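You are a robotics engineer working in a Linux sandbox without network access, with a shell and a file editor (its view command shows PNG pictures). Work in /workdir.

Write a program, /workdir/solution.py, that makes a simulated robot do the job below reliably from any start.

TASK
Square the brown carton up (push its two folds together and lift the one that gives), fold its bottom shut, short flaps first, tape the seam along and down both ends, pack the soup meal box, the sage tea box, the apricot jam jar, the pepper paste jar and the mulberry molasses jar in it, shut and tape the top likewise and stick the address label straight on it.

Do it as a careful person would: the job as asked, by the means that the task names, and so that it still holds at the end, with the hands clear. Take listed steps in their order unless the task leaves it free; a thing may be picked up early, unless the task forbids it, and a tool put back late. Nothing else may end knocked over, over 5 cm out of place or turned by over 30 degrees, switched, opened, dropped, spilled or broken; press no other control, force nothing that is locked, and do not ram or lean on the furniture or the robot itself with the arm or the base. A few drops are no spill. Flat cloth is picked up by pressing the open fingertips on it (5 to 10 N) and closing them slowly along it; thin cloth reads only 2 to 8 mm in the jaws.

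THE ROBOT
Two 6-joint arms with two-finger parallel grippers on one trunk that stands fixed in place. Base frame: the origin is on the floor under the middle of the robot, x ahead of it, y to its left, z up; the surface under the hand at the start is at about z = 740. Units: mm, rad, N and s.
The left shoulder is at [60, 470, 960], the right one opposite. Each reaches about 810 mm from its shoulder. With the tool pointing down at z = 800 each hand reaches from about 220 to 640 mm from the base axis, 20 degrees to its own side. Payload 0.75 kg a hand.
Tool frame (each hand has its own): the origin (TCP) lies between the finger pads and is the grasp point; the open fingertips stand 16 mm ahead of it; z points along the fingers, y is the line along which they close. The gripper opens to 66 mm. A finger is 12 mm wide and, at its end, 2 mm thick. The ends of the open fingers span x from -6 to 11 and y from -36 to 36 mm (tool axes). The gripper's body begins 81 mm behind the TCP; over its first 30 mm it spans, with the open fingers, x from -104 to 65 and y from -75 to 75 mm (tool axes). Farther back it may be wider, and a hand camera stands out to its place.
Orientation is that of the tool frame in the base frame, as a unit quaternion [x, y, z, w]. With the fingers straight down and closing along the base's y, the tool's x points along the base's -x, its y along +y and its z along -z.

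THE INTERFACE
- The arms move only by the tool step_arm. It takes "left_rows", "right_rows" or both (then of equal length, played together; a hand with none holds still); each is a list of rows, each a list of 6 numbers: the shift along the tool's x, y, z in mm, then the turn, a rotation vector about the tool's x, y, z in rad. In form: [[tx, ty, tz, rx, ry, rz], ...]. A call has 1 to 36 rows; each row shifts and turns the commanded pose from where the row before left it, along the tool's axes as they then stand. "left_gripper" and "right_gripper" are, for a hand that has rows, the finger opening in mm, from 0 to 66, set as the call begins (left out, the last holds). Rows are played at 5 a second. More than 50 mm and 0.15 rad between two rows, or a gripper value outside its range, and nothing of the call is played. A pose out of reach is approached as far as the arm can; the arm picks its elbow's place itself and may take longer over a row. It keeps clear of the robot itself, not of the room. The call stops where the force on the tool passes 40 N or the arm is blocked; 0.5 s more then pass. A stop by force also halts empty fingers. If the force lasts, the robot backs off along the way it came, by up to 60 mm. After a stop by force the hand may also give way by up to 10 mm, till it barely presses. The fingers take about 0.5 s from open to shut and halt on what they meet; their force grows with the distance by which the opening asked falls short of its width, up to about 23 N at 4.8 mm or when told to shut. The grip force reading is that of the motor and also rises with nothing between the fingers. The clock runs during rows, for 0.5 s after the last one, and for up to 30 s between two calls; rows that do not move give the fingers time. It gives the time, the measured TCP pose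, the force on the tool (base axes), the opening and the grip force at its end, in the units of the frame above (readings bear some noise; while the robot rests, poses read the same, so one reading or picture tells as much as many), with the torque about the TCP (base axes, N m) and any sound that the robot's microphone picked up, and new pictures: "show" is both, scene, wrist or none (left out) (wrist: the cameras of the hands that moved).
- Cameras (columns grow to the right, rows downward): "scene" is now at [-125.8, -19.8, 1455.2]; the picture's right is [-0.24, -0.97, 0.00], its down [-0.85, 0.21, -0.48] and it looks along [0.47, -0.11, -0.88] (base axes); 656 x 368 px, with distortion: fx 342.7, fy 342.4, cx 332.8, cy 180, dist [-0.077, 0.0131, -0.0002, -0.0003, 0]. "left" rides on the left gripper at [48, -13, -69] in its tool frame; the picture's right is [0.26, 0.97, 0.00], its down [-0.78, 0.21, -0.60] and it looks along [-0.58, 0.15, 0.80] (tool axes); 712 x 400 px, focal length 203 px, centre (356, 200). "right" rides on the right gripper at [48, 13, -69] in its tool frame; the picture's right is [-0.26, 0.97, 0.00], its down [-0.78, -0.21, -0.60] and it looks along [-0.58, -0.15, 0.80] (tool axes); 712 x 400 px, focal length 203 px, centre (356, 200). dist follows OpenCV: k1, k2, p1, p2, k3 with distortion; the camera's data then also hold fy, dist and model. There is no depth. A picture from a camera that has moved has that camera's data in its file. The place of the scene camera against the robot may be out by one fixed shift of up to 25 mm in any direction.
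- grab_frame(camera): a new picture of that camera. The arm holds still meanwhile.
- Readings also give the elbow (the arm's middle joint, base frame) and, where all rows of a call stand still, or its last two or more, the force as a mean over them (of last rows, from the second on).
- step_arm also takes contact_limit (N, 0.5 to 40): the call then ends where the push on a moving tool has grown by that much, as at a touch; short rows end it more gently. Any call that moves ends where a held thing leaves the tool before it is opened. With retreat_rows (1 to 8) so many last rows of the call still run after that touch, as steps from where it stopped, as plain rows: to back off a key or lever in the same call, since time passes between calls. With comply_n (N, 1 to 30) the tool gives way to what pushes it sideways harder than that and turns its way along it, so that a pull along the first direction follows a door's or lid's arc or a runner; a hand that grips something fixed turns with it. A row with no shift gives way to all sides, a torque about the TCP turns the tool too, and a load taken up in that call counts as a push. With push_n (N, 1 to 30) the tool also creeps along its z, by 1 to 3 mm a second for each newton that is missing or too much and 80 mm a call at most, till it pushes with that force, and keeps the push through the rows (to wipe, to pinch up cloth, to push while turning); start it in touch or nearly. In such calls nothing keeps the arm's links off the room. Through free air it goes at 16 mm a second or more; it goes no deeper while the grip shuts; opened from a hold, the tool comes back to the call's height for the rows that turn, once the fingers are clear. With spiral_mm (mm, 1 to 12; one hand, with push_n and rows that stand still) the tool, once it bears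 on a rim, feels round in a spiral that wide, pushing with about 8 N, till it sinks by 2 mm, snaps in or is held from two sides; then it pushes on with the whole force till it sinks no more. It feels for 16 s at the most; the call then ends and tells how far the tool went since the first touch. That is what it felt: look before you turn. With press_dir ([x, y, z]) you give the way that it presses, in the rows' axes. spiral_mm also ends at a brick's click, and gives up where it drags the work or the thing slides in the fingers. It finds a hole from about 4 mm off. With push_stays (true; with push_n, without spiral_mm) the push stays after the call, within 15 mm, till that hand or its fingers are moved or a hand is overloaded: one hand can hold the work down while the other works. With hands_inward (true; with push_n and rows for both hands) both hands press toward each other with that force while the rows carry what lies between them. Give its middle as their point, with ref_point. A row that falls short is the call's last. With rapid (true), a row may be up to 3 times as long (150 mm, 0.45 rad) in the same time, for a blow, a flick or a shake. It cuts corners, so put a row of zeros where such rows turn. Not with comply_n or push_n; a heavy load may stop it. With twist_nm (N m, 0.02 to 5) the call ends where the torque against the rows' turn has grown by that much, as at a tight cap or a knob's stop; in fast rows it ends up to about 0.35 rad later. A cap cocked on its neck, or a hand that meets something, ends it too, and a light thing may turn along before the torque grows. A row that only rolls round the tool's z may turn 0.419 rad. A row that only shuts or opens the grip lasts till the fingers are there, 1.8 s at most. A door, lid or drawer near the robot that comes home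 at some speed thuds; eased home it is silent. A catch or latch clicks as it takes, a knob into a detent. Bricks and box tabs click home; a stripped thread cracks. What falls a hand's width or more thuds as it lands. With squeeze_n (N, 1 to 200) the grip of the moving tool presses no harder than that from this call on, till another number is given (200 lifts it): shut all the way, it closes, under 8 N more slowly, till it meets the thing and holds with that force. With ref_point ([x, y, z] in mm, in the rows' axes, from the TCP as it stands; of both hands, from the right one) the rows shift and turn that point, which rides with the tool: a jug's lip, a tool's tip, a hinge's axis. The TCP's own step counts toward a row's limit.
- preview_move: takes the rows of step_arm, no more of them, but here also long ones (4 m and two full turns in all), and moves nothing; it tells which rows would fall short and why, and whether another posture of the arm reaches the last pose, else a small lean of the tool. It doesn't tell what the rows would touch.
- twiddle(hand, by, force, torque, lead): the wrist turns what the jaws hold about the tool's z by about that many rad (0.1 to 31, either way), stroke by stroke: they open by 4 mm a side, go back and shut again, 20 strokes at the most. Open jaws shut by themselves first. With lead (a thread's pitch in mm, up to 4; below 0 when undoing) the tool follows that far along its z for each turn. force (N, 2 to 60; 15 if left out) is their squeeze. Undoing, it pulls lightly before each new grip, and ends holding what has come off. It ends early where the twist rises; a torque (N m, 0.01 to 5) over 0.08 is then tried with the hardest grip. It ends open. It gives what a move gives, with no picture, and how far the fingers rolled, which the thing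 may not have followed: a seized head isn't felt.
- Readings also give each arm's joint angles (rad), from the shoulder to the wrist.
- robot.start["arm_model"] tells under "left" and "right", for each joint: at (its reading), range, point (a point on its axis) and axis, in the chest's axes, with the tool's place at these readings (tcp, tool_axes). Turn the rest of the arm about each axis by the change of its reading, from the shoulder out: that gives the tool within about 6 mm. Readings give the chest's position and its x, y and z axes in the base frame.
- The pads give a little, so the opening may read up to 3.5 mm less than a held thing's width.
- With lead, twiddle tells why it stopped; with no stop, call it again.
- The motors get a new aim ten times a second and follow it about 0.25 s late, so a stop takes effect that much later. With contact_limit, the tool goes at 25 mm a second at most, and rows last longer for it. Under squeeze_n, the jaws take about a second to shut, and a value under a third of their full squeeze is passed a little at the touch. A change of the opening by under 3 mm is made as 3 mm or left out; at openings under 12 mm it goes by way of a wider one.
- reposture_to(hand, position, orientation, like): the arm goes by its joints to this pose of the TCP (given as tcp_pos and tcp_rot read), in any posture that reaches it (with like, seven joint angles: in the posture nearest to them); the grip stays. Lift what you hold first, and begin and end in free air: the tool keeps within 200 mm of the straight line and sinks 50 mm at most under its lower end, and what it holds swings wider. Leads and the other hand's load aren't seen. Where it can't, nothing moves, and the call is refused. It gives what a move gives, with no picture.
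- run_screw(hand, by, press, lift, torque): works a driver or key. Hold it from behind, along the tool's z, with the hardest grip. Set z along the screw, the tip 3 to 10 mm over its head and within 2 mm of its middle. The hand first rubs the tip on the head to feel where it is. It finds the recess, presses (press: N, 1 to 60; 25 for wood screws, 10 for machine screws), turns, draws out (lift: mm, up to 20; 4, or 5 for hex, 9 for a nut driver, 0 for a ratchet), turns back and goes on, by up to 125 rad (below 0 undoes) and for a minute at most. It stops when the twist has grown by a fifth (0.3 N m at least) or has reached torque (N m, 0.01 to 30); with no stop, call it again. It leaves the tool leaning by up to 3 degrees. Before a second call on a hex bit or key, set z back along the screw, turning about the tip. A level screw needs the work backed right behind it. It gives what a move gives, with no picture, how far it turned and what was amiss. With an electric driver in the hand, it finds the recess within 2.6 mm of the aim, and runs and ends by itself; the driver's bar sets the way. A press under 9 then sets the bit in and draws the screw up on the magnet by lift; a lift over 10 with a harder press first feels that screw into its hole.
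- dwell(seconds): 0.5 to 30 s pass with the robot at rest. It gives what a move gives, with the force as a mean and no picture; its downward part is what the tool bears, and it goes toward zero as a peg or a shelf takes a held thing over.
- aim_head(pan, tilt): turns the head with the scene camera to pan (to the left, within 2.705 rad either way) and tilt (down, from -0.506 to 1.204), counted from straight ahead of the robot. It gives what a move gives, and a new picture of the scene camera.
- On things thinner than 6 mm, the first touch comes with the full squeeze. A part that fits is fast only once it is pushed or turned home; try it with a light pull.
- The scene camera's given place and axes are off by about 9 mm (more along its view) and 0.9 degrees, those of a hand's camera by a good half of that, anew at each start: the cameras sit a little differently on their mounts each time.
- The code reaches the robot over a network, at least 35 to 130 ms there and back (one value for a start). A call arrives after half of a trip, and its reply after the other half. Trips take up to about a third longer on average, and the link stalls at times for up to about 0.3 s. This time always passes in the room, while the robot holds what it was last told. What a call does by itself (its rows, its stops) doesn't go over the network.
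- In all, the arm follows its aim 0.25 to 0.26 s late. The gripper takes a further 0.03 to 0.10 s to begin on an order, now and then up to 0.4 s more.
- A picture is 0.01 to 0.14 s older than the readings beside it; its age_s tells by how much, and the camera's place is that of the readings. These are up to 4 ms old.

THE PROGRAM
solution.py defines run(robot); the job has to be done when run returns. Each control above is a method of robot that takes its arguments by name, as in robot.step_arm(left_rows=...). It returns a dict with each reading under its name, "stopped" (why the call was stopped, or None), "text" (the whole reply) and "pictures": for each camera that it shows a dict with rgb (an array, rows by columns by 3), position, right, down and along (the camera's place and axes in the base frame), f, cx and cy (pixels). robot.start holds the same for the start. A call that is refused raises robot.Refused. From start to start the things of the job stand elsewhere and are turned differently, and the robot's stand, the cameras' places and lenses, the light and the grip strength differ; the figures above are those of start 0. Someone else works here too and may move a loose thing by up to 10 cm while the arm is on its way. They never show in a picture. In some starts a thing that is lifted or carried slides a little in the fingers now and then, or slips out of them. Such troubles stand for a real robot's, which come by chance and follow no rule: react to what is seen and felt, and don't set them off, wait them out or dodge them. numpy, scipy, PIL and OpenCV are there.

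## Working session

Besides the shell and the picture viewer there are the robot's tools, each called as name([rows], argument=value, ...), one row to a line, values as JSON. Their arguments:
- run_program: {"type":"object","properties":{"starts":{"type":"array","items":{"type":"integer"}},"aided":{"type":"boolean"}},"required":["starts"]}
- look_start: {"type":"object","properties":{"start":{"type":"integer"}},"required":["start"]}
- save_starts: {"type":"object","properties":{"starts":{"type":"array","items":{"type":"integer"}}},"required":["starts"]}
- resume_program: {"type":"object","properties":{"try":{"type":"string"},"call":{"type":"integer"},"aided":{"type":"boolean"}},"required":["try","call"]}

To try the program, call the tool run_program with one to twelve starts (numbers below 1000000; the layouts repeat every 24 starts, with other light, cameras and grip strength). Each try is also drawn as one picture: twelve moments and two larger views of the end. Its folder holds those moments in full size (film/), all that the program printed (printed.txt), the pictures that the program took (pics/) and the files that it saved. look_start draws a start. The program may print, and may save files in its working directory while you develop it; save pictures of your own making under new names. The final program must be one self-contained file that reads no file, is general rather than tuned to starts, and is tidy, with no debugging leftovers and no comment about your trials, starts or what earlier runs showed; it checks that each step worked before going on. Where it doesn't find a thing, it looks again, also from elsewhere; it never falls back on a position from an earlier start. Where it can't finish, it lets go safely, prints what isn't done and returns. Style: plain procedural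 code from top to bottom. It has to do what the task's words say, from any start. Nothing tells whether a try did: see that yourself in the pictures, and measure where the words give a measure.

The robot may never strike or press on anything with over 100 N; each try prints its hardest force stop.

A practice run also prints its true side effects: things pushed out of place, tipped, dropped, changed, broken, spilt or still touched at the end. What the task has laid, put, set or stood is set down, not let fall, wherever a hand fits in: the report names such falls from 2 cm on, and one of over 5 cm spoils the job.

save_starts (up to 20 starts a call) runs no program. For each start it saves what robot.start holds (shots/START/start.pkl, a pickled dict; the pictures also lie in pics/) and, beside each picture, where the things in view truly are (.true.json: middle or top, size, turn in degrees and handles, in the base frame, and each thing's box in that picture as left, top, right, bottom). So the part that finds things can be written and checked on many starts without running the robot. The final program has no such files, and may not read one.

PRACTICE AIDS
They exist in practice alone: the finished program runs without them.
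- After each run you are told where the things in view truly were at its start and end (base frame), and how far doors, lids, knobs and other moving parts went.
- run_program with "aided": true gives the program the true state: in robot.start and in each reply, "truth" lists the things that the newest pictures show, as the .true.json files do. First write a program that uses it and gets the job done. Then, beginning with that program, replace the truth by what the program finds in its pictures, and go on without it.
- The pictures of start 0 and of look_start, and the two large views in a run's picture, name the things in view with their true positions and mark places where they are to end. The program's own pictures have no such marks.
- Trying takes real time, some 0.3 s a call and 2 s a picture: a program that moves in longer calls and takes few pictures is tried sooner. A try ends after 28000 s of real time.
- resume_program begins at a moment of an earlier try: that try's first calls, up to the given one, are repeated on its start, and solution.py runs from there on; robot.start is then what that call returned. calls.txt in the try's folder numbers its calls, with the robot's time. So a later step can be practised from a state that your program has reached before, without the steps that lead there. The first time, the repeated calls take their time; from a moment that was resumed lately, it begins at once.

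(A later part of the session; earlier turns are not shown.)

```bash
cd /workdir && cat src/z_run.py && cat src/e_erect.py
```

```text
# ---------------------------------------------------------------- the job

def start_up(robot):
    state.robot, state.reply, state.places, state.gains = robot, robot.start, {}, {}
    state.sounds = ''
    state.things = {'unknown': block((450, 0), 0, (250, 900), TABLE + 80), 'stand': block((100, 0), 0, (100, 700), 835)}
    state.errors = {'scene': np.zeros(7), 'left': np.zeros(12), 'right': np.zeros(12)}
    state.aim, state.order, state.senses, state.trim, state.load = {}, {}, {}, {}, {}
    for hand in SIDE:
        state.aim[hand], state.order[hand], state.load[hand] = pose_now(hand), pose_reading(hand), NO_LOAD
        state.senses[hand], state.trim[hand] = np.zeros(6), np.zeros(6)


def get_ready():
    park('left', 'right')
    call('aim_head', pan=-0.25, tilt=0.93)


def stand_bottom_up():
    stand_up(BOTTOM_RIM, max(345, state.table_front + 92), -198)


def stand_top_up():
    stand_up(TOP_RIM, np.clip(state.table_front + 90, 348, 366), -26)


def let_go():
    """Put down what the hands hold and take them clear."""
    for hand in SIDE:
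        try:
            if hand == 'right' and 'tape gun' in state.places and 'tape gun' not in state.things:
                go(hand, raised(pose_now(hand), 120), step=15)
                put_gun_back()
            elif state.load[hand][0]:
                go(hand, raised(pose_now(hand), TABLE + 20 - pose_now(hand)[0][2]), step=5, contact_limit=8)
        except (Trouble, state.robot.Refused) as trouble:
            print(f'The {hand} hand could not put down what it holds: {trouble}.')
        state.load[hand] = NO_LOAD
        call('step_arm', **{hand + '_rows': [[0] * 6] * 3 + [[0, 0, -20, 0, 0, 0]] * 4, hand + '_gripper': 66})


# What a step is there for, the step, and its arguments.
JOB = [
    ('find the things', get_ready), ('find the things', calibrate), ('find the things', survey),
    ('make room for the carton', clear_goods),
    ('square the carton up', square_up), ('square the carton up', stand_bottom_up),
    ('fold the bottom shut', fold_shut, BOTTOM_RIM), ('tape the bottom', tape, BOTTOM_RIM),
    ('turn the carton over', turn_over), ('turn the carton over', stand_top_up), ('spread the top flaps', spread_flaps),
    *((f'pack the {name}', pack, name) for name in GOODS),
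    ('shut the top', slide_carton, ['left'], TOP_RIM, -180, SPREAD), ('shut the top', fold_shut, TOP_RIM),
    ('tape the top', tape, TOP_RIM), ('stick the label on', stick_label)]


def run(robot):
    start_up(robot)
    for done, (_, step, *arguments) in enumerate(JOB):
        try:
            step(*arguments)
        except (Trouble, robot.Refused) as trouble:
            let_go()
            print(f'Stopped: {trouble}. Not done:', ', '.join(dict.fromkeys(aim for aim, *_ in JOB[done:])) + '.')
            return
    print('The carton is taped at both ends, packed and labelled.')


# ---------------------------------------------------------------- setting the carton up

def drag_flat_carton():
    """Slide the flat carton under the fingertips of both hands to where they have room at its folds."""
    def over(hand, hold, part, height=0):
        point = placed(vec(*hold[:2], TABLE + 12 + height), *place + part * (goal - place))
        return tip_at(point, facing(heading(point - shoulder(hand)), hold[2]))

    def hold_for(hand, ys, share):
        for hold in itertools.product((0, -40, -90, 40), ys, (15, 25, 35, 45, 0)):
            way = [over(hand, hold, 0, 70)] + [over(hand, hold, part) for part in (0, share / 2, share)]
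            if reachable(hand, way) and min(clearance(hull(pose, 0), ['flat carton']) for pose in way) > 12:
                return hold
        return None

    def pulling(hand, part):
        pull = unit(over(hand, holds[hand], part + 0.01)[0] - over(hand, holds[hand], part)[0])
        return pressing(hand, over(hand, holds[hand], part, heights[hand]), 2.5 * pull + vec(0, 0, -7))

    gun = state.places['tape gun']
    goal, both = vec(max(320, gun[0] - 70), gun[1] + 433, 0), {'left': (70, 30), 'right': (-200, -160)}
    for _ in range(6):
        park('left', 'right')
        place, heights = find_anywhere('flat carton', find_flat_carton), {}
        if (np.abs(place - goal) < (15, 15, 5)).all():
            return place
        for share, spots in ((1, both), (0.5, both), (0.5, {'right': (-74,)}), (0.5, {'left': (-74,)})):
            holds = {hand: hold_for(hand, ys, share) for hand, ys in spots.items()}
            if all(holds.values()):
                break
        else:
            break
        for hand, hold in holds.items():
            travel(hand, over(hand, hold, 0, 70))
            set_grip(hand, 0)
            heights[hand] = touch_down(hand, over(hand, hold, 0))
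        move({hand: [pulling(hand, part) for part in np.linspace(0, share, 8)] for hand in holds}, step=8)
        move({hand: [raised(pose_now(hand), height) for height in (10, 70)] for hand in holds}, step=12)
    raise Trouble('the flat carton cannot be slid into place')


def fold_aim(hand, place, level, lean, angle, force=0, off=0):
    """A hand's aim at its fold of the lying carton, whose short walls stand at this angle and bear this force.

    The left hand is a stop on the table; the right one has the upper edge of its fingertips in the fold's
    notch. The carton is let slide to the right as it rises.
    """
    bending = np.interp(angle, (2, 5, 20), (-3, 0, 4)) * (force > 0)
    push = force * vec(0, cos(angle), -sin(angle)) + bending * vec(0, sin(angle), cos(angle))
    if hand == 'left':
        axes, tip = facing(-90, np.interp(angle, (40, 90), (35, 44)), -90), TIP
        point, push = vec(0, 113 + off, level), vec(0, -push[1], -2 - 0.4 * push[1])
    else:
        axes, tip = facing(90, np.interp(angle, (40, 130), (lean, 0))), (-6, 0, 16)
        point = vec(0, -111 - 150 * cos(angle) - off, level + 2 + 150 * sin(angle))
    frame, slide = rot_z(place[2]), vec(0, np.interp(angle, (15, 50), (0, 50)), 0)
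    return pressing(hand, tip_at(placed(point - slide, *place), frame @ axes, tip), frame @ push, tip)


def square_up():
    """Push the folds together, lift the right one and bend the walls past square, for they spring back."""
    def aim(hand, *stage):
        return fold_aim(hand, place, level[hand], lean, *stage)

    def push(hands, *stages):
        move({hand: [aim(hand, *stage) for stage in stages] for hand in hands}, step=6)

    lean = 36
    for _ in range(5):
        place, level = drag_flat_carton(), dict.fromkeys(SIDE, TABLE)
        for hand in SIDE:
            travel(hand, raised(aim(hand, 2, 0, 16), 70))
            set_grip(hand, 0 if hand == 'left' else 66)
            level[hand] += touch_down(hand, aim(hand, 2, 0, 16))
        push(SIDE, (2, 1, 12), (2, 1), (2, 10), (10, 10), (12, 20), (15, 20), (25, 13), (40, 9))
        span = np.linalg.norm(backed(pose_now('left'), -16)[0] - backed(pose_now('right'), -16)[0])
        note('span', span); peek()
        if 348 < span < 364:
            break
        if span > 360:  # the carton has tilted as a whole
            push(SIDE, (25, 9), (12, 9), (8, 2), (8, 0, 25))
        lean += 3 if span > 360 else -3
        move({hand: backed(pose_now(hand), 80) for hand in SIDE}, step=15)
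    else:
        raise Trouble('the flat carton does not open')
    push(SIDE, (50, 9), (60, 10), (70, 12), (80, 15), (93, 17))
    go('left', [raised(aim('left', 93, 0, off), height) for off, height in ((22, 6), (90, 110))], step=15)
    park('left')
    push(['right'], (100, 16), (110, 13), (120, 10), (130, 8), (138, 8))
    call('dwell', seconds=20)
    push(['right'], *((angle, 3) for angle in (130, 120, 110, 100)))
    nudge('right', (0, -20, 50))
    park('right')
    del state.things['flat carton']
    state.carton = place - 55 * rot_z(place[2])[:, 1]
    skew, _ = locate_carton(LYING)
    if abs(skew) > 12:
        raise Trouble('the carton does not stay square')


def stand_up(rim, x, y):
    """Take the lying carton by its upper near flap and stand it on its far end, with that flap's hinge at rim."""
    def holding(hinge, yaw, pitch, back=35):
        return backed((hinge, rot_z(yaw) @ rot_y(pitch) @ facing(10, 90, -90)), back)

    for _ in range(3):
        yaw, start = state.carton[2], placed(vec(-50.5, 0, TABLE + 155), *state.carton)
        before = raised(holding(start, yaw, 25, 130), 60)
        travel('right', before)
        set_grip('right', 66)
        go('right', [raised(holding(start, yaw, 25, back), -12) for back in (120, 35)], step=15)
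        go('right', holding(start, yaw, 25), step=4, wait=3, grip=0); peek()
        if opening('right') > 1.5:
            break
        set_grip('right', 66)
        go('right', [holding(start, yaw, 25, 120), before], step=15)
        park('right')
        locate_carton(LYING, OPEN, SHUT if rim == TOP_RIM else OPEN)
    else:
        raise Trouble('the carton cannot be taken by its flap')
    end = vec(x + 77, y, rim)
    state.load['right'] = 1, (0, 0, 90)
    go('right', [holding(start + vec(20, 0, 40), yaw, 35), holding(vec(end[0] - 70, start[1], 970), yaw, 55),
                 holding(vec(end[0] - 25, start[1], max(960, rim + 75)), yaw, 80), holding(end + vec(0, 0, 50), 0, 96)], step=15); peek()
    go('right', [holding(end + vec(0, 0, 20), 0, 96), holding(end + vec(0, 0, -2), 0, 92)], step=6); peek()
    state.load['right'] = NO_LOAD
    set_grip('right', 66)
    go('right', backed(state.aim['right'], 90))
    state.carton, state.carton_line = vec(x, y, 0), x
    note_carton(rim + 77)
    park('right')


def turn_over():
    """Press both hands on the ends of the carton, whose taped bottom is up, and roll it away onto its side."""
    locate_carton(BOTTOM_RIM, SHUT)
    place = state.carton
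    start = placed(vec(-48, 0, 0), *place)

    def aim(hand, tilt, height, off=0, force=0, pitch=84):
        s, part = SIDE[hand], sin(tilt)
        frame = rot_z((1 - part) * place[2])
        middle = start + part * (vec(400, -190, 0) - start) + vec(0, 0, TABLE + 148 * cos(tilt) + 126 * sin(tilt) + height)
        axes = frame @ rot_x(s * (90 - pitch)) @ rot_y(15 + tilt) @ facing(-90 * s, 90)
        return pressing(hand, tip_at(middle + s * (113.5 + off) * frame[:, 1], axes), -s * force * frame[:, 1])

    def both(*stages, **options):
        move({hand: [aim(hand, *stage) for stage in stages] for hand in SIDE}, **options)

    for hand in SIDE:
        travel(hand, aim(hand, 0, 130, 57, 0, 60))
        set_grip(hand, 36)
    both((0, 0, 32), step=20)
    both((0, 0), (0, 0, 0, 12), step=5); peek()
    both(*((tilt, 25, 0, 12) for tilt in range(0, 41, 10)), step=10, turn=0.07); peek()
    both(*((tilt, 25, 0, 12) for tilt in range(50, 91, 10)), step=10, turn=0.07); peek()
    both((90, -6, 0, 12), (90, -6), (90, -6, 37), step=6); peek()
    both((90, 134, 77, 0, 60))
    state.carton = vec(378, -190, 0)
    note_carton(TABLE + 160, 50)
    park('left', 'right')
    locate_carton(LYING, OPEN, SHUT)


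def slide_carton(hands, rim, y, flaps):
    """Slide the standing carton straight onto its line at y: one hand pushes an end wall, or two hold both."""
    start, goal = state.carton, vec(state.carton_line if len(hands) > 1 else state.carton[0], y, 0)

    def aim(hand, part, off=0, force=0):
        s, place = SIDE[hand], start + part * (goal - start)
        pose = tip_at(placed(vec(0, s * (113 + off), rim - 46), *place), facing(place[2] - 90 * s, 70))
        return pressing(hand, pose, rot_z(place[2]) @ vec(0, -s * force, 0))

    for hand in hands:
        travel(hand, raised(aim(hand, 0, 95), 40))
        set_grip(hand, 66)
    move({hand: [aim(hand, 0, 60), aim(hand, 0, 10)] for hand in hands}, step=15)
    move({hand: [aim(hand, part, 0, 8 if len(hands) > 1 else 2) for part in np.linspace(0, 1, 6)] for hand in hands}, step=8)
    move({hand: [aim(hand, 1, 60), raised(aim(hand, 1, 95), 40)] for hand in hands}, step=15)
    state.carton = goal
    note_carton(rim + 40, 70)
    park(*hands)
    locate_carton(rim, flaps, loose=10)
```

```bash
cd /workdir && cat src/a_base.py src/d_carton.py
```

```text
"""Square up a flat carton, tape its bottom, pack it, tape its top and label it.

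Units are mm and N; angles are in degrees, except for joints and rows. A pose is a pair of
position and rotation matrix in the base frame. The joint readings are calibrated against the
cameras first, and all poses in this file are true poses.
"""
import contextlib
import itertools
import re
from types import SimpleNamespace

import cv2
import numpy as np
from scipy import ndimage
from scipy.spatial.transform import Rotation

SIDE = {'left': 1, 'right': -1}
TABLE = 740

UPPER_ARM, FOREARM, HAND, CRANK = 305.9, 300.0, 199.7, 0.1974
JOINT_RANGE = np.array([[-3.054, 3.054], [-1.815, 1.222], [0.035, 3.106],
                        [-3.054, 3.054], [-1.832, 2.199], [-3.054, 3.054]])
STIFFNESS = np.array([85, 230, 190, 45, 120, 20.0])  # N m per rad
# How far the joints sag for each metre of the wrist's and the tool's lever, and how far they trail unloaded (rad).
WRIST_SAG = np.array([0, 0.0354, 0.0246, 0, 0, 0])
TOOL_SAG = np.array([0, 0.0106, 0.0026, 0.044, 0.033, 0])
PLAY = np.array([0.005, 0.0032, 0.0055, 0.0031, 0.0021, 0.0069])
TIP = 0, 0, 16
NO_LOAD = 0, (0, 0, 0)  # a weight, and where it hangs in the tool

state = SimpleNamespace()


class Trouble(Exception):
    """A step did not work."""


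# ---------------------------------------------------------------- geometry

def vec(*values):
    return np.array(values, float)


def unit(v):
    return v / np.linalg.norm(v, axis=-1, keepdims=True)


def sin(angle):
    return np.sin(np.radians(angle))


def cos(angle):
    return np.cos(np.radians(angle))


def heading(v):
    return np.degrees(np.arctan2(v[1], v[0]))


def wrap(angle, period=360):
    return (angle + period / 2) % period - period / 2


def rot_x(angle):
    c, s = cos(angle), sin(angle)
    return np.array([[1, 0, 0], [0, c, -s], [0, s, c]])


def rot_y(angle):
    c, s = cos(angle), sin(angle)
    return np.array([[c, 0, s], [0, 1, 0], [-s, 0, c]])


def rot_z(angle):
    c, s = cos(angle), sin(angle)
    return np.array([[c, -s, 0], [s, c, 0], [0, 0, 1]])


def turn_of(matrix):
    return Rotation.from_matrix(matrix).as_rotvec()


def matrix_of(turn):
    return Rotation.from_rotvec(turn).as_matrix()


def facing(yaw, pitch=0, roll=0):
    """Tool axes whose fingers lean from straight down toward yaw; unrolled, the camera is below."""
    return rot_z(yaw) @ rot_y(180 - pitch) @ rot_z(roll)


def tip_at(point, axes, tip=TIP):
    """The pose that has the fingertips, or another place of the tool, at a point."""
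    return point - axes @ tip, axes


def shifted(pose, by):
    return pose[0] + by, pose[1]


def raised(pose, height):
    return shifted(pose, vec(0, 0, height))


def backed(pose, by):
    return shifted(pose, -by * pose[1][:, 2])


def between(a, b, part):
    return a[0] + part * (b[0] - a[0]), a[1] @ matrix_of(part * turn_of(a[1].T @ b[1]))


# ---------------------------------------------------------------- the arms

def shoulder(hand):
    return vec(60, 470 * SIDE[hand], 960)


def forward(hand, joints):
    """The tool's pose at these joint angles."""
    q = np.degrees(joints + vec(0, CRANK, -CRANK, 0, 0, 0))
    mirror = -SIDE[hand]
    upper = rot_z(mirror * q[0]) @ rot_y(q[1])
    fore = upper @ rot_y(q[2])
    axes = fore @ rot_z(mirror * q[3]) @ rot_y(q[4]) @ rot_z(mirror * q[5])
    return shoulder(hand) + UPPER_ARM * upper[:, 2] + FOREARM * fore[:, 2] + HAND * axes[:, 2], axes


def inverse(hand, pose, near=None):
    """Joint angles for a pose, with the wrist's posture nearest to near; None if out of reach."""
    wrist = pose[0] - HAND * pose[1][:, 2] - shoulder(hand)
    reach = np.linalg.norm(wrist)
    if not 60 < reach < UPPER_ARM + FOREARM - 1:
        return None
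    pan = np.arctan2(wrist[1], wrist[0])
    tilt = np.arccos(wrist[2] / reach)
    tilt -= np.arccos((UPPER_ARM ** 2 + reach ** 2 - FOREARM ** 2) / (2 * UPPER_ARM * reach))
    bend = np.arccos((reach ** 2 - UPPER_ARM ** 2 - FOREARM ** 2) / (2 * UPPER_ARM * FOREARM))
    m = (rot_z(np.degrees(pan)) @ rot_y(np.degrees(tilt + bend))).T @ pose[1]
    a, b, c = np.arctan2(m[1, 2], m[0, 2]), np.arccos(np.clip(m[2, 2], -1, 1)), np.arctan2(m[2, 1], -m[2, 0])
    mirror = vec(-1, 1, 1, -1, 1, -1) if hand == 'left' else 1
    plain = vec(pan, tilt - CRANK, bend + CRANK, a, b, c) * mirror
    flipped = wrap(vec(pan, tilt - CRANK, bend + CRANK, a + np.pi, -b, c + np.pi), 2 * np.pi) * mirror
    if near is None or np.abs(plain - near).sum() < np.abs(flipped - near).sum():
        return plain
    return flipped


def joint_room(joints):
    """How far the nearest joint is from its stop."""
    if joints is None:
        return -1
    return min((joints - JOINT_RANGE[:, 0]).min(), (JOINT_RANGE[:, 1] - joints).min())


def reachable(hand, poses, near=None, room=0.1):
    """Whether the arm can follow these poses without a jump and with something to spare."""
    for k, pose in enumerate(poses):
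        joints = inverse(hand, pose, near)
        if joints is None or joint_room(joints - state.errors[hand][:6]) < room or joints[2] < 0.35 + room:
            return False
        if k and np.abs(joints - near).max() > 1:
            return False
        near = joints
    return True


def joint_readings(hand):
    return np.delete(state.reply[hand + '_joint angles'], 2)


def joints_now(hand):
    return joint_readings(hand) + state.errors[hand][:6]


def pose_now(hand):
    return forward(hand, joints_now(hand))


def pose_reading(hand):
    return vec(*state.reply[hand + '_tcp_pos']), Rotation.from_quat(state.reply[hand + '_tcp_rot']).as_matrix()


def opening(hand):
    return state.reply[hand + '_gripper_width']


def levers(hand, joints, *points):
    """How points that ride with the tool move with each joint, in m per rad."""
    def places(trial):
        position, axes = forward(hand, trial)
        return position + np.array(points) @ axes.T

    return (np.array([places(joints + 1e-5 * axis) for axis in np.eye(6)]) - places(joints)).swapaxes(0, 1) / 1e-2


def pressing(hand, pose, force, point=TIP):
    """The aim under which the soft arm, standing at pose, exerts a force at a point of the tool."""
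    joints = inverse(hand, pose, joints_now(hand))
    if joints is None:
        raise Trouble(f'a place is out of the {hand} arm\'s reach')
    return forward(hand, joints + levers(hand, joints, point)[0] @ force / STIFFNESS)


def order_for(hand, joints, senses):
    """The joint readings to ask for so that the joints, turning in these senses, get to these true angles."""
    tool, wrist, load = levers(hand, joints, (0, 0, 0), (0, 0, -HAND), state.load[hand][1])[..., 2]
    sag = -(TOOL_SAG * tool + WRIST_SAG * wrist + state.load[hand][0] * load / STIFFNESS)
    return joints - state.errors[hand][:6] + state.trim[hand] - sag + senses * (PLAY + 0.45 * np.abs(sag))


# ---------------------------------------------------------------- keeping clear

def hull(pose, width=66):
    """Points on the outside of a hand."""
    half = width / 2
    points = [(x * (6 + 24 * t), y * (half + 3 + 29 * t), 16 - 82 * t)
              for t in np.linspace(0, 1, 5) for x in (-1, 0, 1) for y in (-1, 1)]
    points += itertools.product((-22, 22), range(-75, 76, 25), (-81, -110))
    points += [(x, y, z) for x, z in ((45, -66), (68, -78), (72, -105)) for y in (-35, 0, 35)]
    points += itertools.product((-60, -104), (-15, 15), (-86, -125))
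    points += itertools.product((-40, 40), (-40, 40), (-150, -200, -240))
    return pose[0] + np.array(points) @ pose[1].T


def block(middle, yaw, half, top):
    """An upright block on the table."""
    return SimpleNamespace(middle=vec(*middle[:2], 0), yaw=yaw, half=vec(*half), top=top)


def beside(points, thing):
    """How far points lie from a block, seen from above."""
    return (np.abs((points - thing.middle) @ rot_z(thing.yaw))[..., :2] - thing.half).max(-1)


def gap(points, thing):
    return np.maximum(beside(points, thing), points[:, 2] - thing.top).min()


def clearance(points, but=()):
    """The least distance of these points from the known things."""
    return min(gap(points, thing) for name, thing in state.things.items() if name not in but)


# ---------------------------------------------------------------- moving

def call(control, **arguments):
    reply = getattr(state.robot, control)(**arguments)
    if 'time_s' in reply:
        state.reply = reply
        state.sounds += ' '.join(re.findall(r'heard: (.*)', reply['text'])) + ' '
    return reply


def lay_out(ways, step, turn):
    """Cut the ways of both hands into poses that lie one row apart."""
    paths = {hand: [state.aim[hand]] for hand in ways}
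    for ends in zip(*ways.values()):
        legs = [(paths[hand][-1], end) for hand, end in zip(ways, ends)]
        rows = max(max(np.linalg.norm(b[0] - a[0]) / step, np.linalg.norm(turn_of(a[1].T @ b[1])) / turn)
                   for a, b in legs)
        for hand, (a, b) in zip(ways, legs):
            paths[hand] += [between(a, b, part) for part in np.linspace(0, 1, int(rows) + 2)[1:]]
    return paths


def orders_for(hand, path):
    """For each pose of a path: the pose to ask for, and the senses in which the joints turn there."""
    joints, orders = inverse(hand, path[0], joints_now(hand)), [(state.order[hand], state.senses[hand])]
    for pose in path[1:]:
        before, joints = joints, inverse(hand, pose, joints)
        if joints is None or joint_room(joints - state.errors[hand][:6]) < 0.02:
            raise Trouble(f'a place is out of the {hand} arm\'s reach')
        senses = np.clip(orders[-1][1] + (joints - (joints if before is None else before)) / 0.002, -1, 1)
        orders.append((forward(hand, order_for(hand, joints, senses)), senses))
    return orders


def move(ways, step=30, turn=0.09, wait=0, grip=None, **options):
    """Move hands through poses ({hand: pose or list of poses}); tells why it stopped, if it did."""
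    ways = {hand: [way] if isinstance(way, tuple) else list(way) for hand, way in ways.items()}
    paths = {hand: path + path[-1:] * wait for hand, path in lay_out(ways, step, turn).items()}
    orders = {hand: orders_for(hand, path) for hand, path in paths.items()}
    rows = {hand: np.array([np.r_[a[1].T @ (b[0] - a[0]), turn_of(a[1].T @ b[1])]
                            for (a, _), (b, _) in itertools.pairwise(orders[hand])]) for hand in ways}
    if (np.linalg.norm(np.vstack(list(rows.values())).reshape(-1, 2, 3), axis=2) > (49, 0.148)).any():
        if step < 2:
            raise Trouble('a way leads through a kink of the arm')
        return move(ways, step / 2, turn / 2, wait, grip, **options)
    for hand in ways if grip is not None else ():
        options[hand + '_gripper'] = grip
    count = len(next(iter(paths.values()))) - 1
    for first in range(0, count, 36):
        last = min(first + 36, count)
        options.update({hand + '_rows': rows[hand][first:last].tolist() for hand in ways})
        leads = {hand: state.order[hand][0] - pose_reading(hand)[0] for hand in ways}
        reply = call('step_arm', **options)
        for hand in ways:
            state.aim[hand], (state.order[hand], state.senses[hand]) = paths[hand][last], orders[hand][last]
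            if reply['stopped']:
                note_stop(hand, orders[hand][first:last + 1], leads[hand], reply)
        if reply['stopped']:
            if 'left the tool' not in reply['stopped'] or any(state.load[hand][0] for hand in ways):
                return reply['stopped']
            # A flap has slipped from between empty fingers: go on with the rest of the way.
            done = min(count, first + int(re.search(r'in row (\d+)', reply['text']).group(1)) + 1)
            return move({hand: path[done:] for hand, path in paths.items()}, step * 1.01, turn * 1.01)
    return None


def note_stop(hand, orders, lead, reply):
    """Work out where the robot's command, which began a call with this lead on the tool, lies after a stop."""
    state.aim[hand], state.order[hand] = pose_now(hand), forward(hand, order_for(hand, joints_now(hand), 0))
    row = re.search(r'in row (\d+)', reply['text'])
    if row:
        k = min(int(row.group(1)), len(orders) - 1)
        (a, _), (b, state.senses[hand]) = orders[k - 1], orders[k]
        if 'on the row\'s line' in reply['text']:
            along = b[0] - a[0]
            state.order[hand] = between(a, b, (pose_reading(hand)[0] + lead - a[0]) @ along / max(along @ along, 1e-6))


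def go(hand, way, **options):
    return move({hand: way}, **options)


def nudge(hand, by, **options):
    return go(hand, shifted(state.aim[hand], vec(*by)), **options)


def set_grip(hand, width, **options):
    return go(hand, state.aim[hand], grip=width, wait=3, **options)


def touch_down(hand, pose, force=6):
    """Lower a hand onto what lies under it at about this pose; tells how much higher that was."""
    go(hand, raised(pose, 22), step=15)
    settle(hand)
    go(hand, raised(pose, 12), step=4)
    if not go(hand, raised(pose, -25), step=3, contact_limit=force):
        raise Trouble(f'the {hand} hand found nothing to bear on')
    return pose_now(hand)[0][2] - pose[0][2]


def settle(hand, within=2):
    """In free air, work off what the arm still lags behind its aim."""
    for _ in range(3):
        if np.abs(state.aim[hand][0] - pose_now(hand)[0]).max() < within:
            break
        short = inverse(hand, state.aim[hand], joints_now(hand)) - joints_now(hand)
        state.trim[hand] = state.trim[hand] + np.clip(short, -0.02, 0.02) * (short * state.senses[hand] > 0)
        state.senses[hand] = np.where(np.abs(short) > 0.002, np.sign(short), state.senses[hand])
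        go(hand, state.aim[hand], wait=1)


def swing(hand, joints, halvings=3):
    """Go to these joint angles, all joints together."""
    state.trim[hand] = np.zeros(6)
    senses = np.sign(joints - joints_now(hand))
    order = np.clip(order_for(hand, joints, senses), *JOINT_RANGE.T)
    position, axes = forward(hand, order)
    try:
        call('reposture_to', hand=hand, position=position.tolist(), like=np.insert(order, 2, 0).tolist(),
             orientation=Rotation.from_matrix(axes).as_quat().tolist())
        state.aim[hand], state.order[hand], state.senses[hand] = forward(hand, joints), (position, axes), senses
    except state.robot.Refused:
        if halvings:
            swing(hand, (joints_now(hand) + joints) / 2, halvings - 1)
            swing(hand, joints, halvings - 1)
        elif go(hand, forward(hand, joints), step=10):
            raise Trouble(f'the {hand} arm finds no way') from None


def travel(hand, pose, near=None):
    """Take an empty hand to a pose, over whatever stands in between."""
    start, end = joints_now(hand), inverse(hand, pose, near)
    if end is None or joint_room(end - state.errors[hand][:6]) < 0.01:
        raise Trouble(f'a place is out of the {hand} arm\'s reach')
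    wanted = min(30, *(clearance(hull(forward(hand, joints))) - 5 for joints in (start, end)))
    routes = [[start, end]]
    for lift in (0.15, 0.3, 0.5, 0.7):
        up = vec(0, -lift, 0, 0, 0, 0)
        routes += [[start, (start + end) / 2 + up, end], [start, start + up, end + up, end]]

    def room(route):
        return min(clearance(hull(forward(hand, a + part * (b - a))))
                   for a, b in itertools.pairwise(route) for part in np.linspace(0, 1, 16))

    route = next((route for route in routes if room(route) >= wanted), None) or max(routes, key=room)
    for joints in route[1:]:
        swing(hand, joints)


def park(*hands):
    """Take hands out of the scene camera's view of the table."""
    for hand in hands:
        travel(hand, (vec(230, 540 * SIDE[hand], 1080), facing(20 * SIDE[hand], 15)))


# ---------------------------------------------------------------- seeing the open carton

BOTTOM_RIM, TOP_RIM = TABLE + 177, TABLE + 101  # the long flaps' hinges when that end is up
OPEN, SHUT = vec(0, 0, 0, 0), vec(90, 90, 90, 90)  # angles of the near, left, far and right flap
LYING = None


def carton_faces(rim, upper, lower, skew):
    """The standing carton with these flap angles at its ends or, with no rim, the carton on its side."""
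    ring = np.array([(x * cos(skew), y + x * sin(skew), 0) for x, y in ((-78, -113), (-78, 113), (78, 113), (78, -113))])
    faces = []
    for k, (a, b) in enumerate(zip(ring, np.roll(ring, -1, 0))):
        along, hinge = unit(b - a), vec(0, 0, 47 if k % 2 else 50.5)
        faces.append((a - hinge, b - hinge, b + hinge, a + hinge))
        for sign, angle in ((1, upper[k]), (-1, lower[k])):
            flap = 77 * (sin(angle) * np.cross(along, vec(0, 0, 1)) + vec(0, 0, sign * cos(angle)))
            c, d = a + 4 * along + sign * hinge, b - 4 * along + sign * hinge
            faces.append((c, d, d + flap, c + flap))
    if rim is LYING:
        return np.array(faces) @ rot_y(-90).T + vec(0, 78 * sin(skew), TABLE + 78.5 * cos(skew))
    return np.array(faces) + vec(0, 0, rim - 50.5)


def match_carton(view, faces, guess):
    """Roughly where near guess these faces best cover cardboard and leave the table free."""
    rgb = view.shot.rgb
    worth = np.float32(shows(rgb, CARD) | shows(rgb, TAPE)) - np.float32(shows(rgb, GREEN))
    middle, best = vec(*guess[:2], faces[..., 2].mean()), (-np.inf, guess)
    for turn in range(-30, 31, 10):
        cover = np.float32(silhouette(view, placed(faces, *guess[:2], guess[2] + turn)))
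        score = cv2.matchTemplate(np.pad(worth, 70), cover, cv2.TM_CCORR) / np.sqrt(cover.sum()) - 0.05 * abs(turn)
        shift = vec(*np.unravel_index(score.argmax(), score.shape))[::-1] - 70
        if score.max() > best[0]:
            best = score.max(), vec(*on_level(view, project(view, middle) + shift, middle[2])[:2], guess[2] + turn)
    return best[1]


def note_carton(top, spread=0):
    state.things['carton'] = block(state.carton, state.carton[2], (80 + spread, 115 + spread), top)


def locate_carton(rim, upper=OPEN, lower=None, loose=3):
    """Measure the carton's place; tells its skew and the angles of its upper flaps, which may be loose degrees off."""
    lower = (SHUT if rim == TOP_RIM else OPEN) if lower is None else lower
    for view in views_from_elsewhere():
        guess = match_carton(view, carton_faces(rim, upper, lower, 0), state.carton)
        figures, share = fit(lambda f: [(view, placed(carton_faces(rim, f[4:], lower, f[3]), *f[:3]), CARD)],
                             (*guess, 0, *upper), (15, 15, 8, 15 if rim is LYING else 3, *[loose] * 4), (16, 9, 5, 3))
        note('      share %.2f' % share)
        if share > (0.5 if view.shot.name == 'scene' else 0.75):
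            state.carton = figures[:3]
            faces = carton_faces(rim, figures[4:], lower, figures[3]).reshape(-1, 3)
            low, high = faces.min(0), faces.max(0)
            state.things['carton'] = block(placed((low + high) / 2, *state.carton), figures[2], (high - low)[:2] / 2, high[2])
            return figures[3], figures[4:]
    raise Trouble('the carton is not as it should be')
```

```bash
cd /workdir && cat dev/harness.py; cat lg; cat tmp/whole.py; ls runs/164*; ./lg 164_start56 | tail -50
```

```text
"""development only: loads src/*.py as one module, logs, checkpoints"""
import sys,glob,os,pickle,json,types,time,traceback,re
import numpy as np, cv2
np.set_printoptions(precision=1,suppress=True,linewidth=220)
def build():
    s=''.join(open(f).read() for f in sorted(glob.glob('/workdir/src/*.py')))
    return re.sub(r'(?m)^ *note\(.*\n','',s.replace('; peek()',''))
m=types.ModuleType('main'); sys.modules['main']=m
for f in sorted(glob.glob('/workdir/src/*.py')): exec(compile(open(f).read(),f,'exec'),m.__dict__)
from main import *
D=types.SimpleNamespace(marks=[],n=0,truth={},fresh=[],verbose=False,log=None)
def T(n): return D.truth[n]
def C(n): return vec(*D.truth[n]['centre'])
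def tsum():
    out=[]
    for t in D.fresh:
        n=t['name'].replace('brown carton','C')
        if 'moves' in t:
            if abs(t['now'])>1.5: out.append(n[2:].replace('bottom flap','B').replace('top flap','T').replace(' ','').replace('wall','W').replace('front','f').replace('back','b').replace('left','l').replace('right','r')+'%d'%t['now'])
        elif n=='C': out.append('C%s y%d t%d'%([int(x) for x in t['centre']],t['yaw'],t['tilt']))
    return ' '.join(sorted(out))
def say(*a):
    print(*a); D.log.write(' '.join(map(str,a))+'\n')
def note(*a): D.log.write(' '.join(map(str,a))+'\n')
class Proxy:
    def __init__(s,r): s.r=r; s.start=r.start; s.Refused=r.Refused
    def __getattr__(s,name):
        def f(**k):
            who=[x.name for x in traceback.extract_stack()[:-1] if '/src/' in x.filename and x.name not in('call','move','go','<lambda>')]
            D.n+=1
            try: r=getattr(s.r,name)(**k)
            except s.r.Refused as e: D.n-=1; note('#%d REFUSED'%D.n,who,str(e)[:200]); raise
            if r.get('truth') is not None and r.get('pictures'):
                D.fresh=r['truth']; D.truth.update({t['name']:t for t in r['truth']})
            rd=r if 'time_s' in r else state.reply
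            for c,p in (r.get('pictures') or {}).items():
                cv2.imwrite(f'im/{D.n:03d}{c[0]}.png',p['rgb'][:,:,::-1])
                pickle.dump(dict(data={a:b for a,b in p.items() if a!='rgb'},read={a:b for a,b in rd.items() if a not in('pictures','truth','arm_model')},truth=r.get('truth'),known=dict(D.truth),errors=state.errors,things=state.things,gains=state.gains),open(f'im/{D.n:03d}{c[0]}.pkl','wb'))
            line='#%d %s'%(D.n,'.'.join(who[-2:]) or name)
            for h in SIDE:
                if h+'_rows' in k or k.get('hand')==h:
                    p=forward(h,np.delete(rd[h+'_joint angles'],2)+state.errors[h][:6])[0]
                    line+=' %s%s F%s w%.0f'%(h[0],p.round().astype(int),np.round(rd[h+'_ft_force']).astype(int),rd[h+'_gripper_width'])
            line+=''.join(' '+l for l in r['text'].split('\n') if l.startswith('heard'))
            if r.get('stopped'): line+=' STOP '+str(r['stopped'])[:70]
            if r.get('pictures'): line+=' '+tsum()
            odd=r.get('stopped') and 'as much as was asked' not in r['text']
            (say if odd or (D.verbose and name!='dwell') else note)(line)
            return r
        return f
def checkpoint(name):
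    d={k:v for k,v in vars(state).items() if k not in('robot','reply')}
    pickle.dump(dict(state=d,n=D.n,truth=D.truth,t=state.reply['time_s'],q=np.r_[joint_readings('left'),joint_readings('right')]),open('st/%04d.pkl'%D.n,'wb'))
    note('== %s: call %d'%(name,D.n)); D.marks.append('%s %d'%(name,D.n))
def START(robot): return os.path.basename(os.getcwd()).split('_')[-1]
def begin(robot,verbose=False):
    os.makedirs('im',exist_ok=True); os.makedirs('st',exist_ok=True); D.log=open('log.txt','w',buffering=1); D.verbose=verbose
    m.start_up(Proxy(robot)); D.n=0
    D.truth={t['name']:t for t in robot.start.get('truth') or []}
    if robot.start['time_s']>0:
        q=np.r_[joint_readings('left'),joint_readings('right')]
        for f in sorted(glob.glob('/workdir/runs/*/st/*.pkl'),reverse=True):
            if int(f.split('/')[3][:3])<79: continue
            s=pickle.load(open(f,'rb'))
            if abs(s['t']-robot.start['time_s'])<4 and ('_'+START(robot)+'/') in f and np.abs(s['q']-q).max()<0.06 and s.get('start',START(robot))==START(robot):
                vars(state).update(s['state']); D.n=s['n']; D.truth=s['truth']
                L=[l.split() for l in open(f.split('/st/')[0]+'/calls.txt') if l[0].isdigit()]
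                D.n=int(min(L,key=lambda l:abs(float(l[1])-robot.start['time_s'])+0.001*abs(int(l[0])-s['n']))[0]); return
        raise SystemExit('no checkpoint %s %s %s'%(robot.start['time_s'],q.round(2).tolist(),os.getcwd()))
def steps(*fs):
    for f in fs:
        f,*a=f if isinstance(f,tuple) else (f,)
        t=time.process_time()
        try: f(*a)
        except Exception as e:
            say('FAILED',f.__name__,repr(e),[(x.name,x.lineno) for x in traceback.extract_tb(e.__traceback__)][1:]); checkpoint('failed'); look(); return False
        checkpoint(f.__name__)
    return True
def away():
    state.robot.r.aim_head(pan=2.6,tilt=-0.4)
def load(f):
    """offline: a saved picture as a view"""
    d=pickle.load(open(f[:-4]+'.pkl','rb')); name={'s':'scene','l':'left','r':'right'}[f[-5]]
    class R:
        def grab_frame(s,camera): return dict(d['read'],pictures={name:dict(d['data'],rgb=cv2.imread(f)[:,:,::-1])})
        def dwell(s,**k): return d['read']
    state.sounds=''; state.robot=R(); state.reply=d['read']; state.errors=d['errors']; state.things=d['things']; D.truth=d['known']; D.fresh=d['truth'] or []
    if d.get('gains'): state.gains=dict(d['gains'])
    elif getattr(D,'dir',None)!=os.path.dirname(f): state.gains={}
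    D.dir=os.path.dirname(f)
    return look(name)
def bgr(v): return np.uint8(np.clip(v.shot.rgb[:,:,::-1],0,255)).copy()
def sheet(ims,cols,scale=1,name='/workdir/tmp/m.png'):
    ims=[cv2.resize(i,None,fx=scale,fy=scale,interpolation=cv2.INTER_AREA if scale<1 else cv2.INTER_CUBIC) for i in ims]
    H,Wd=max(i.shape[0] for i in ims),max(i.shape[1] for i in ims); ims=[np.pad(i,((0,H-i.shape[0]),(0,Wd-i.shape[1]),(0,0))) for i in ims]
    ims+=[ims[0]*0]*(-len(ims)%cols); cv2.imwrite(name,np.vstack([np.hstack(ims[i:i+cols]) for i in range(0,len(ims),cols)]))
def dots(im,v,P,col=(0,255,255),s=1):
    for u in project(v,np.reshape(P,(-1,3)))*s:
        if 0<=u[0]<im.shape[1] and 0<=u[1]<im.shape[0]: im[int(u[1]),int(u[0])]=col
def pics(run,pat='*'): return sorted(glob.glob('/workdir/runs/%s/im/%s.png'%(run,pat)))
def terr():
    """errors of the noted places against the truth"""
    out=[]
    for n,p in state.places.items():
        k={'flat carton':'brown carton','tape gun':'red tape gun','label':'address label'}.get(n,n)
        if k not in D.truth: continue
        t=T(k); c=vec(*(t['handles'][0] if 'gun' in k else t['centre'])); e=p[:2]-c[:2]
        a=wrap(p[2]-t['yaw']-(90 if n in('flat carton','label') else 0),180)
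        out.append('%s(%.0f,%.0f%s)'%(n[:4],*e,'' if 'jar' in n else ',%.0f'%a))
    return ' '.join(out)

_move=m.move
def _logged(ways,*a,**k):
    r=_move(ways,*a,**k)
    note('      lag',*[(pose_now(h)[0]-state.aim[h][0]).round().astype(int) for h in ways])
    if getattr(D,'trace',None): D.trace(ways)
    return r
m.move=move=_logged

def cerr():
    """the noted carton place against the truth"""
    F={t['name'][13:]:t for t in D.fresh if t['name'].startswith('brown carton ')}
    if 'inside' in F and D.truth['brown carton'] in D.fresh:
        t=D.truth['brown carton']; c=vec(*(F['inside']['top'] if t['tilt']>45 else t['centre']))
        return 'cerr %s'%np.round([*(state.carton[:2]-c[:2]),wrap(state.carton[2]-t['yaw']-90,180)],1)
    return 'cerr ?'
_locate=m.locate_carton
def _loc(*a,**k):
    r=_locate(*a,**k); note('      carton',state.carton.round(),'skew %.0f'%r[0],r[1].round(),cerr()); return r
m.locate_carton=locate_carton=_loc

def gun_truth():
    """gun frame at the handle's middle, in the tool, from the truth"""
    t=T('red tape gun'); p,R=pose_now('right')
    hc=R.T@(vec(*t['handles'][0])-p); d=unit(R.T@(vec(*t['centre'])-vec(*t['handles'][0])))
    y=vec(0,1,0); z=unit(np.cross(d,y)); n=np.cross(z,d); a=np.arctan2(17,90.7)
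    x=d*np.cos(a)-n*np.sin(a); G=np.column_stack([x,np.cross(z,x),z])
    return hc,G
def gun_say():
    if not any(t['name']=='red tape gun' for t in D.fresh): return 'no gun'
    h,G=gun_truth(); return 'gun %s pitch %.1f give %.1f roller %s'%(h.round(1),np.degrees(np.arctan2(G[0,0],G[2,0])),np.degrees(np.arcsin(G[1,0])),(h+G@ROLLER).round())

def true_carton():
    F={t['name'][13:]:t for t in D.truth.values() if t['name'].startswith('brown carton ')}
    t=T('brown carton'); yaw=wrap(t['yaw']+90,180); c=vec(*t['centre'][:2],0)
    return vec(*(c+np.sign(state.carton[0]-c[0])*rot_z(yaw)@vec(77,0,0))[:2],yaw)
def gun_trace(rim,both=False):
    def f(ways):
        if len(ways)<2: return
        heard=[l for l in state.reply['text'].split('\n') if l.startswith('heard')]; w=opening('right'); rp=state.reply
        look(); fr=D.fresh
        out='#%d %s'%(D.n,' '.join(heard)[7:])
        if any(t['name']=='red tape gun' for t in D.fresh):
            c=true_carton(); h,G=gun_truth(); p,R=pose_now('right'); Z=rot_z(c[2]); o=Z.T@(p+R@(h+G@ROLLER)-vec(*c[:2],rim)); a=(Z.T@R@G)[:,0]
            gs=gun_seat(*state.gun); e=Z.T@(p+R@(gs[0]+gs[1]@ROLLER)-vec(*state.carton[:2],rim)); e[0]-=state.seam_ahead
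            out+=' u%.0f z%.0f x%.0f (thinks %.0f) lean%.0f tilt%.0f give%.0f pitch%.0f'%(-o[1],o[2],o[0],e[0],np.degrees(np.arctan2(a[1],-a[2])),np.degrees(np.arcsin(a[0])),-np.degrees(np.arcsin(G[1,0])),np.degrees(np.arctan2(G[0,0],G[2,0])))
        say(out,' '.join(x for x in tsum().split() if x[:2] in('bB','bT')))
        if both: look('right')
    D.trace=f

m.note=note
m.peek=lambda: look() if D.truth and getattr(D,'peek',True) else None
def FROM(name='get_ready',to=None):
    J=[tuple(j[1:]) for j in m.JOB]; names=[f[0].__name__+''.join('_%s'%str(a)[:4] for a in f[1:2]) for f in J]
    return J[names.index(name):names.index(to)+1 if to else None]
def adopt(robot,f,n):
    """begin from a moment with no checkpoint, with the state of checkpoint f"""
    os.makedirs('im',exist_ok=True); os.makedirs('st',exist_ok=True); D.log=open('log.txt','w',buffering=1)
    m.start_up(Proxy(robot)); s=pickle.load(open(f,'rb')); vars(state).update(s['state']); D.n=n; D.truth=s['truth']
    for h in SIDE: state.aim[h]=pose_now(h); state.order[h]=forward(h,order_for(h,joints_now(h),0))
#!/bin/bash
# lg run [from-mark [to-mark]]: part of a run's log, lags joined to their lines
f=$(ls -d /workdir/runs/$1*|head -1)/log.txt
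if [ -z "$2" ]; then cat $f; else sed -n "/== $2/,/== ${3:-zzzz}/p" $f; fi | sed -z 's/\n      lag/ lag/g; s/  */ /g; s/\[ /[/g; s/STOP stopped in row/STOP/g; s/ (\(left\|right\) hand): the force on the tool changed by as[a-z ]*/ touch /g; s/\n#[0-9]* [a-z_.<>]*look C/ => C/g' | grep -v "look$\|travel.swing\|set_grip\|settle" | sed 's/^\(#[0-9]*\) [a-z_]*\./\1 /' | sed "s/ [blr]W[0-9]*//g" | cut -c1-${W:-190}
import sys; sys.path.insert(0,'/workdir/dev')
from harness import *
def run(robot):
    begin(robot); steps(*FROM()); say(*D.marks)
runs/164_start54:
calls.txt
film
film.png
im
log.txt
pics
printed.txt
solution.py
st

runs/164_start55:
calls.txt
film
film.png
im
log.txt
pics
printed.txt
solution.py
st

runs/164_start56:
calls.txt
film
film.png
im
log.txt
pics
printed.txt
solution.py
st

runs/164_start57:
calls.txt
film
film.png
im
log.txt
pics
printed.txt
solution.py
st

runs/164_start58:
calls.txt
film
film.png
im
log.txt
pics
printed.txt
solution.py
st

runs/164_start59:
calls.txt
film
film.png
im
log.txt
pics
printed.txt
solution.py
st
#121 set_down l[299 408 790] F[1 -1 2] w48 lag [-1 0 0]
#122 set_down l[299 409 782] F[1 0 2] w48 lag [-1 1 0]
#123 set_down l[297 409 765] F[0 0 0] w48 STOP 5 touch [0 0 0]
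#125 set_down l[298 409 843] F[-1 0 -3] w62 lag [0 0 3]
== clear_goods: call 127
#133 touch_down l[352 -59 790] F[1 -1 2] w0 lag [-2 -1 1]
#134 touch_down l[351 -57 778] F[-2 2 2] w0 lag [-3 1 -2]
#135 touch_down l[352 -58 766] F[1 -1 2] w0 STOP 7 touch [0 0 0]
#138 touch_down r[378 -332 789] F[1 0 2] w0 lag [-1 -1 0]
#139 touch_down r[378 -332 779] F[1 -1 3] w0 lag [-1 0 0]
#140 touch_down r[378 -332 769] F[-1 0 2] w0 STOP 5 touch [0 0 0]
#141 drag_flat_carton l[316 -31 765] F[5 -7 0] w0 r[315 -312 770] F[4 1 0] w0 lag [8 -5 15] [7 0 6]
#142 drag_flat_carton l[317 -34 844] F[-1 -1 -4] w0 r[319 -313 844] F[-1 0 -4] w0 lag [1 -3 9] [3 -1 4]
#148 touch_down l[319 28 772] F[-2 3 3] w0 lag [-1 0 0]
#149 touch_down l[320 28 762] F[-3 4 3] w0 lag [-1 -1 0]
#150 touch_down l[321 27 754] F[-1 2 2] w0 STOP 5 touch [0 0 0]
#153 touch_down r[334 -402 778] F[-2 0 2] w66 lag [-2 1 -1]
#154 touch_down r[337 -403 768] F[-2 0 3] w66 lag [1 0 0]
#155 touch_down r[336 -402 758] F[0 -1 1] w66 STOP 6 touch [0 0 0]
#156 push l[317 -24 754] F[-3 11 2] w0 r[335 -382 851] F[-1 -4 -3] w66 lag [6 10 -2] [4 -6 2]
span 353.1468846655519 => C[328, -142, 742] y-87 t0
#158 push l[320 -36 753] F[1 -2 1] w0 r[329 -272 908] F[-4 -4 17] w66 lag [2 3 1] [8 5 15]
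#159 square_up l[319 54 865] F[3 -4 -4] w0 lag [-1 0 3]
#161 push r[334 -179 867] F[-8 -14 25] w66 lag [7 -2 18]
#162 square_up
#163 push r[328 -252 905] F[4 4 -1] w66 lag [0 0 2]
#164 nudge r[328 -272 955] F[-1 0 -3] w66 lag [0 0 2]
 share 0.90
 carton [335. -172. 0.] skew 3 [-1. -0. 0. -2.] cerr [2.2 -2.1 0.1]
== square_up: call 166
#169 stand_up r[254 -179 897] F[-1 -3 3] w66 lag [0 0 0]
#170 stand_up r[255 -178 911] F[0 -1 -4] w3 lag [2 0 1] => C[326, -169, 744] y-91 t2 bB-17
#172 stand_up r[431 -205 1002] F[-7 -4 -3] w2 lag [1 -1 1] => C[273, -191, 917] y-90 t89 bB-6
#174 stand_up r[430 -205 952] F[8 3 0] w2 lag [1 -1 3] => C[272, -191, 869] y-90 t90 bB-2
#177 stand_up r[432 -220 1040] F[0 0 -3] w66 lag [0 -1 2]
== stand_bottom_up: call 178 => C[274, -192, 866] y-90 t90 bB-2
 share 0.82
 carton [352. -193. 1.] skew 0 [1. 2. -2. -1.] cerr [1.9 -0.8 1.2]
#184 both l[265 -105 919] F[2 -8 4] w66 r[270 -283 922] F[1 2 6] w66 lag [-3 -4 9] [0 3 2] => C[271, -193, 866] y-90 t90 bB-2 fT3 lB109 rB103
#186 both l[311 -113 946] F[-3 5 6] w49 r[313 -274 946] F[-4 0 5] w49 lag [1 -3 13] [1 1 5] => C[272, -193, 866] y-90 t90 bB-2 fB42 fT2 lB89 rB89
#188 both l[311 -111 939] F[1 -4 7] w35 r[316 -275 940] F[-5 2 8] w35 lag [-2 -3 13] [1 4 6] => C[276, -193, 866] y-89 t90 bB-2 fB50 lB89 rB86
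#190 both l[312 -109 936] F[0 2 1] w26 r[318 -275 938] F[-1 -3 2] w24 STOP 4 (left hand): the held thing left the tool; the comman
#191 both l[312 -109 934] F[1 -4 10] w25 r[317 -275 937] F[-1 1 10] w24 lag [-4 -4 12] [-1 5 7] lag [-4 -4 12] [-1 5 7] => C[276, -193, 867] y-90 t90 bB-2 fB59 lB90 rB87
#193 leave_short_flap r[318 -273 942] F[-1 0 -3] w40 lag [-2 3 0]
#194 leave_short_flap r[318 -377 1030] F[0 0 -5] w41 lag [-1 -1 -2] => C[277, -298, 950] y-91 t92 bB-2 fB45 lB88 rB84
#199 bend_long_flaps r[475 -229 1020] F[15 -9 18] w21 lag [29 -28 32]
#200 bend_long_flaps r[458 -237 1015] F[-6 -2 0] w20 STOP 7 (right hand): the arm was blocked; the commanded pose lag [0 0 0]
FAILED fold_shut Trouble('the long flaps do not go down') [('fold_shut', 105), ('bend_long_flaps', 84)]
== failed: call 200 => C[461, -166, 926] y-36 t38 bB-4 fB64 lB89 lT3
get_ready 3 calibrate 48 survey 49 clear_goods 127 square_up 166 stand_bottom_up 178 failed 200
```

```bash
cd /workdir && ls runs/164_start56/im | tail -12; ls runs/165*/im | tail; cat tmp/v.py; python3 tmp/v.py 164_start56 2 2.2 220 520 60 300 189 192 195 201; cat runs/164_start56/calls.txt | sed -n '190,200p' | cut -c1-250
```

```text
185s.pkl
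185s.png
187s.pkl
187s.png
189s.pkl
189s.png
192s.pkl
192s.png
195s.pkl
195s.png
201s.pkl
201s.png
209r.pkl
209r.png
211s.pkl
211s.png
213r.pkl
213r.png
215s.pkl
215s.png
217r.pkl
217r.png
import sys; sys.path.insert(0,'/workdir/dev')
from harness import *
# v.py run cols scale x0 x1 y0 y1 n n n
a=sys.argv; cols,sc=int(a[2]),float(a[3]); x0,x1,y0,y1=map(int,a[4:8]); ims=[]
for n in a[8:]:
    k=int(n.rstrip('slr')); f=min(pics(a[1]+'*','*'+('s' if n.isdigit() else n[-1])),key=lambda f:abs(int(os.path.basename(f)[:-5])-k)); n=os.path.basename(f)[:-4]; im=cv2.imread(f)
    im=im[y0:y1,x0:x1].copy() if f[-5]=='s' else cv2.resize(im,(x1-x0,y1-y0),interpolation=cv2.INTER_AREA)
    cv2.putText(im,n,(2,10),0,0.35,(255,255,255)); ims.append(im)
sheet(ims,cols,sc)
190 337.2 s step_arm
191 338.8 s step_arm
192 338.8 s grab_frame
193 340.5 s step_arm
194 343.9 s step_arm
195 344.0 s grab_frame
196 345.7 s reposture_to
197 347.2 s reposture_to
198 349.0 s step_arm
199 351.2 s step_arm
200 353.1 s step_arm
```

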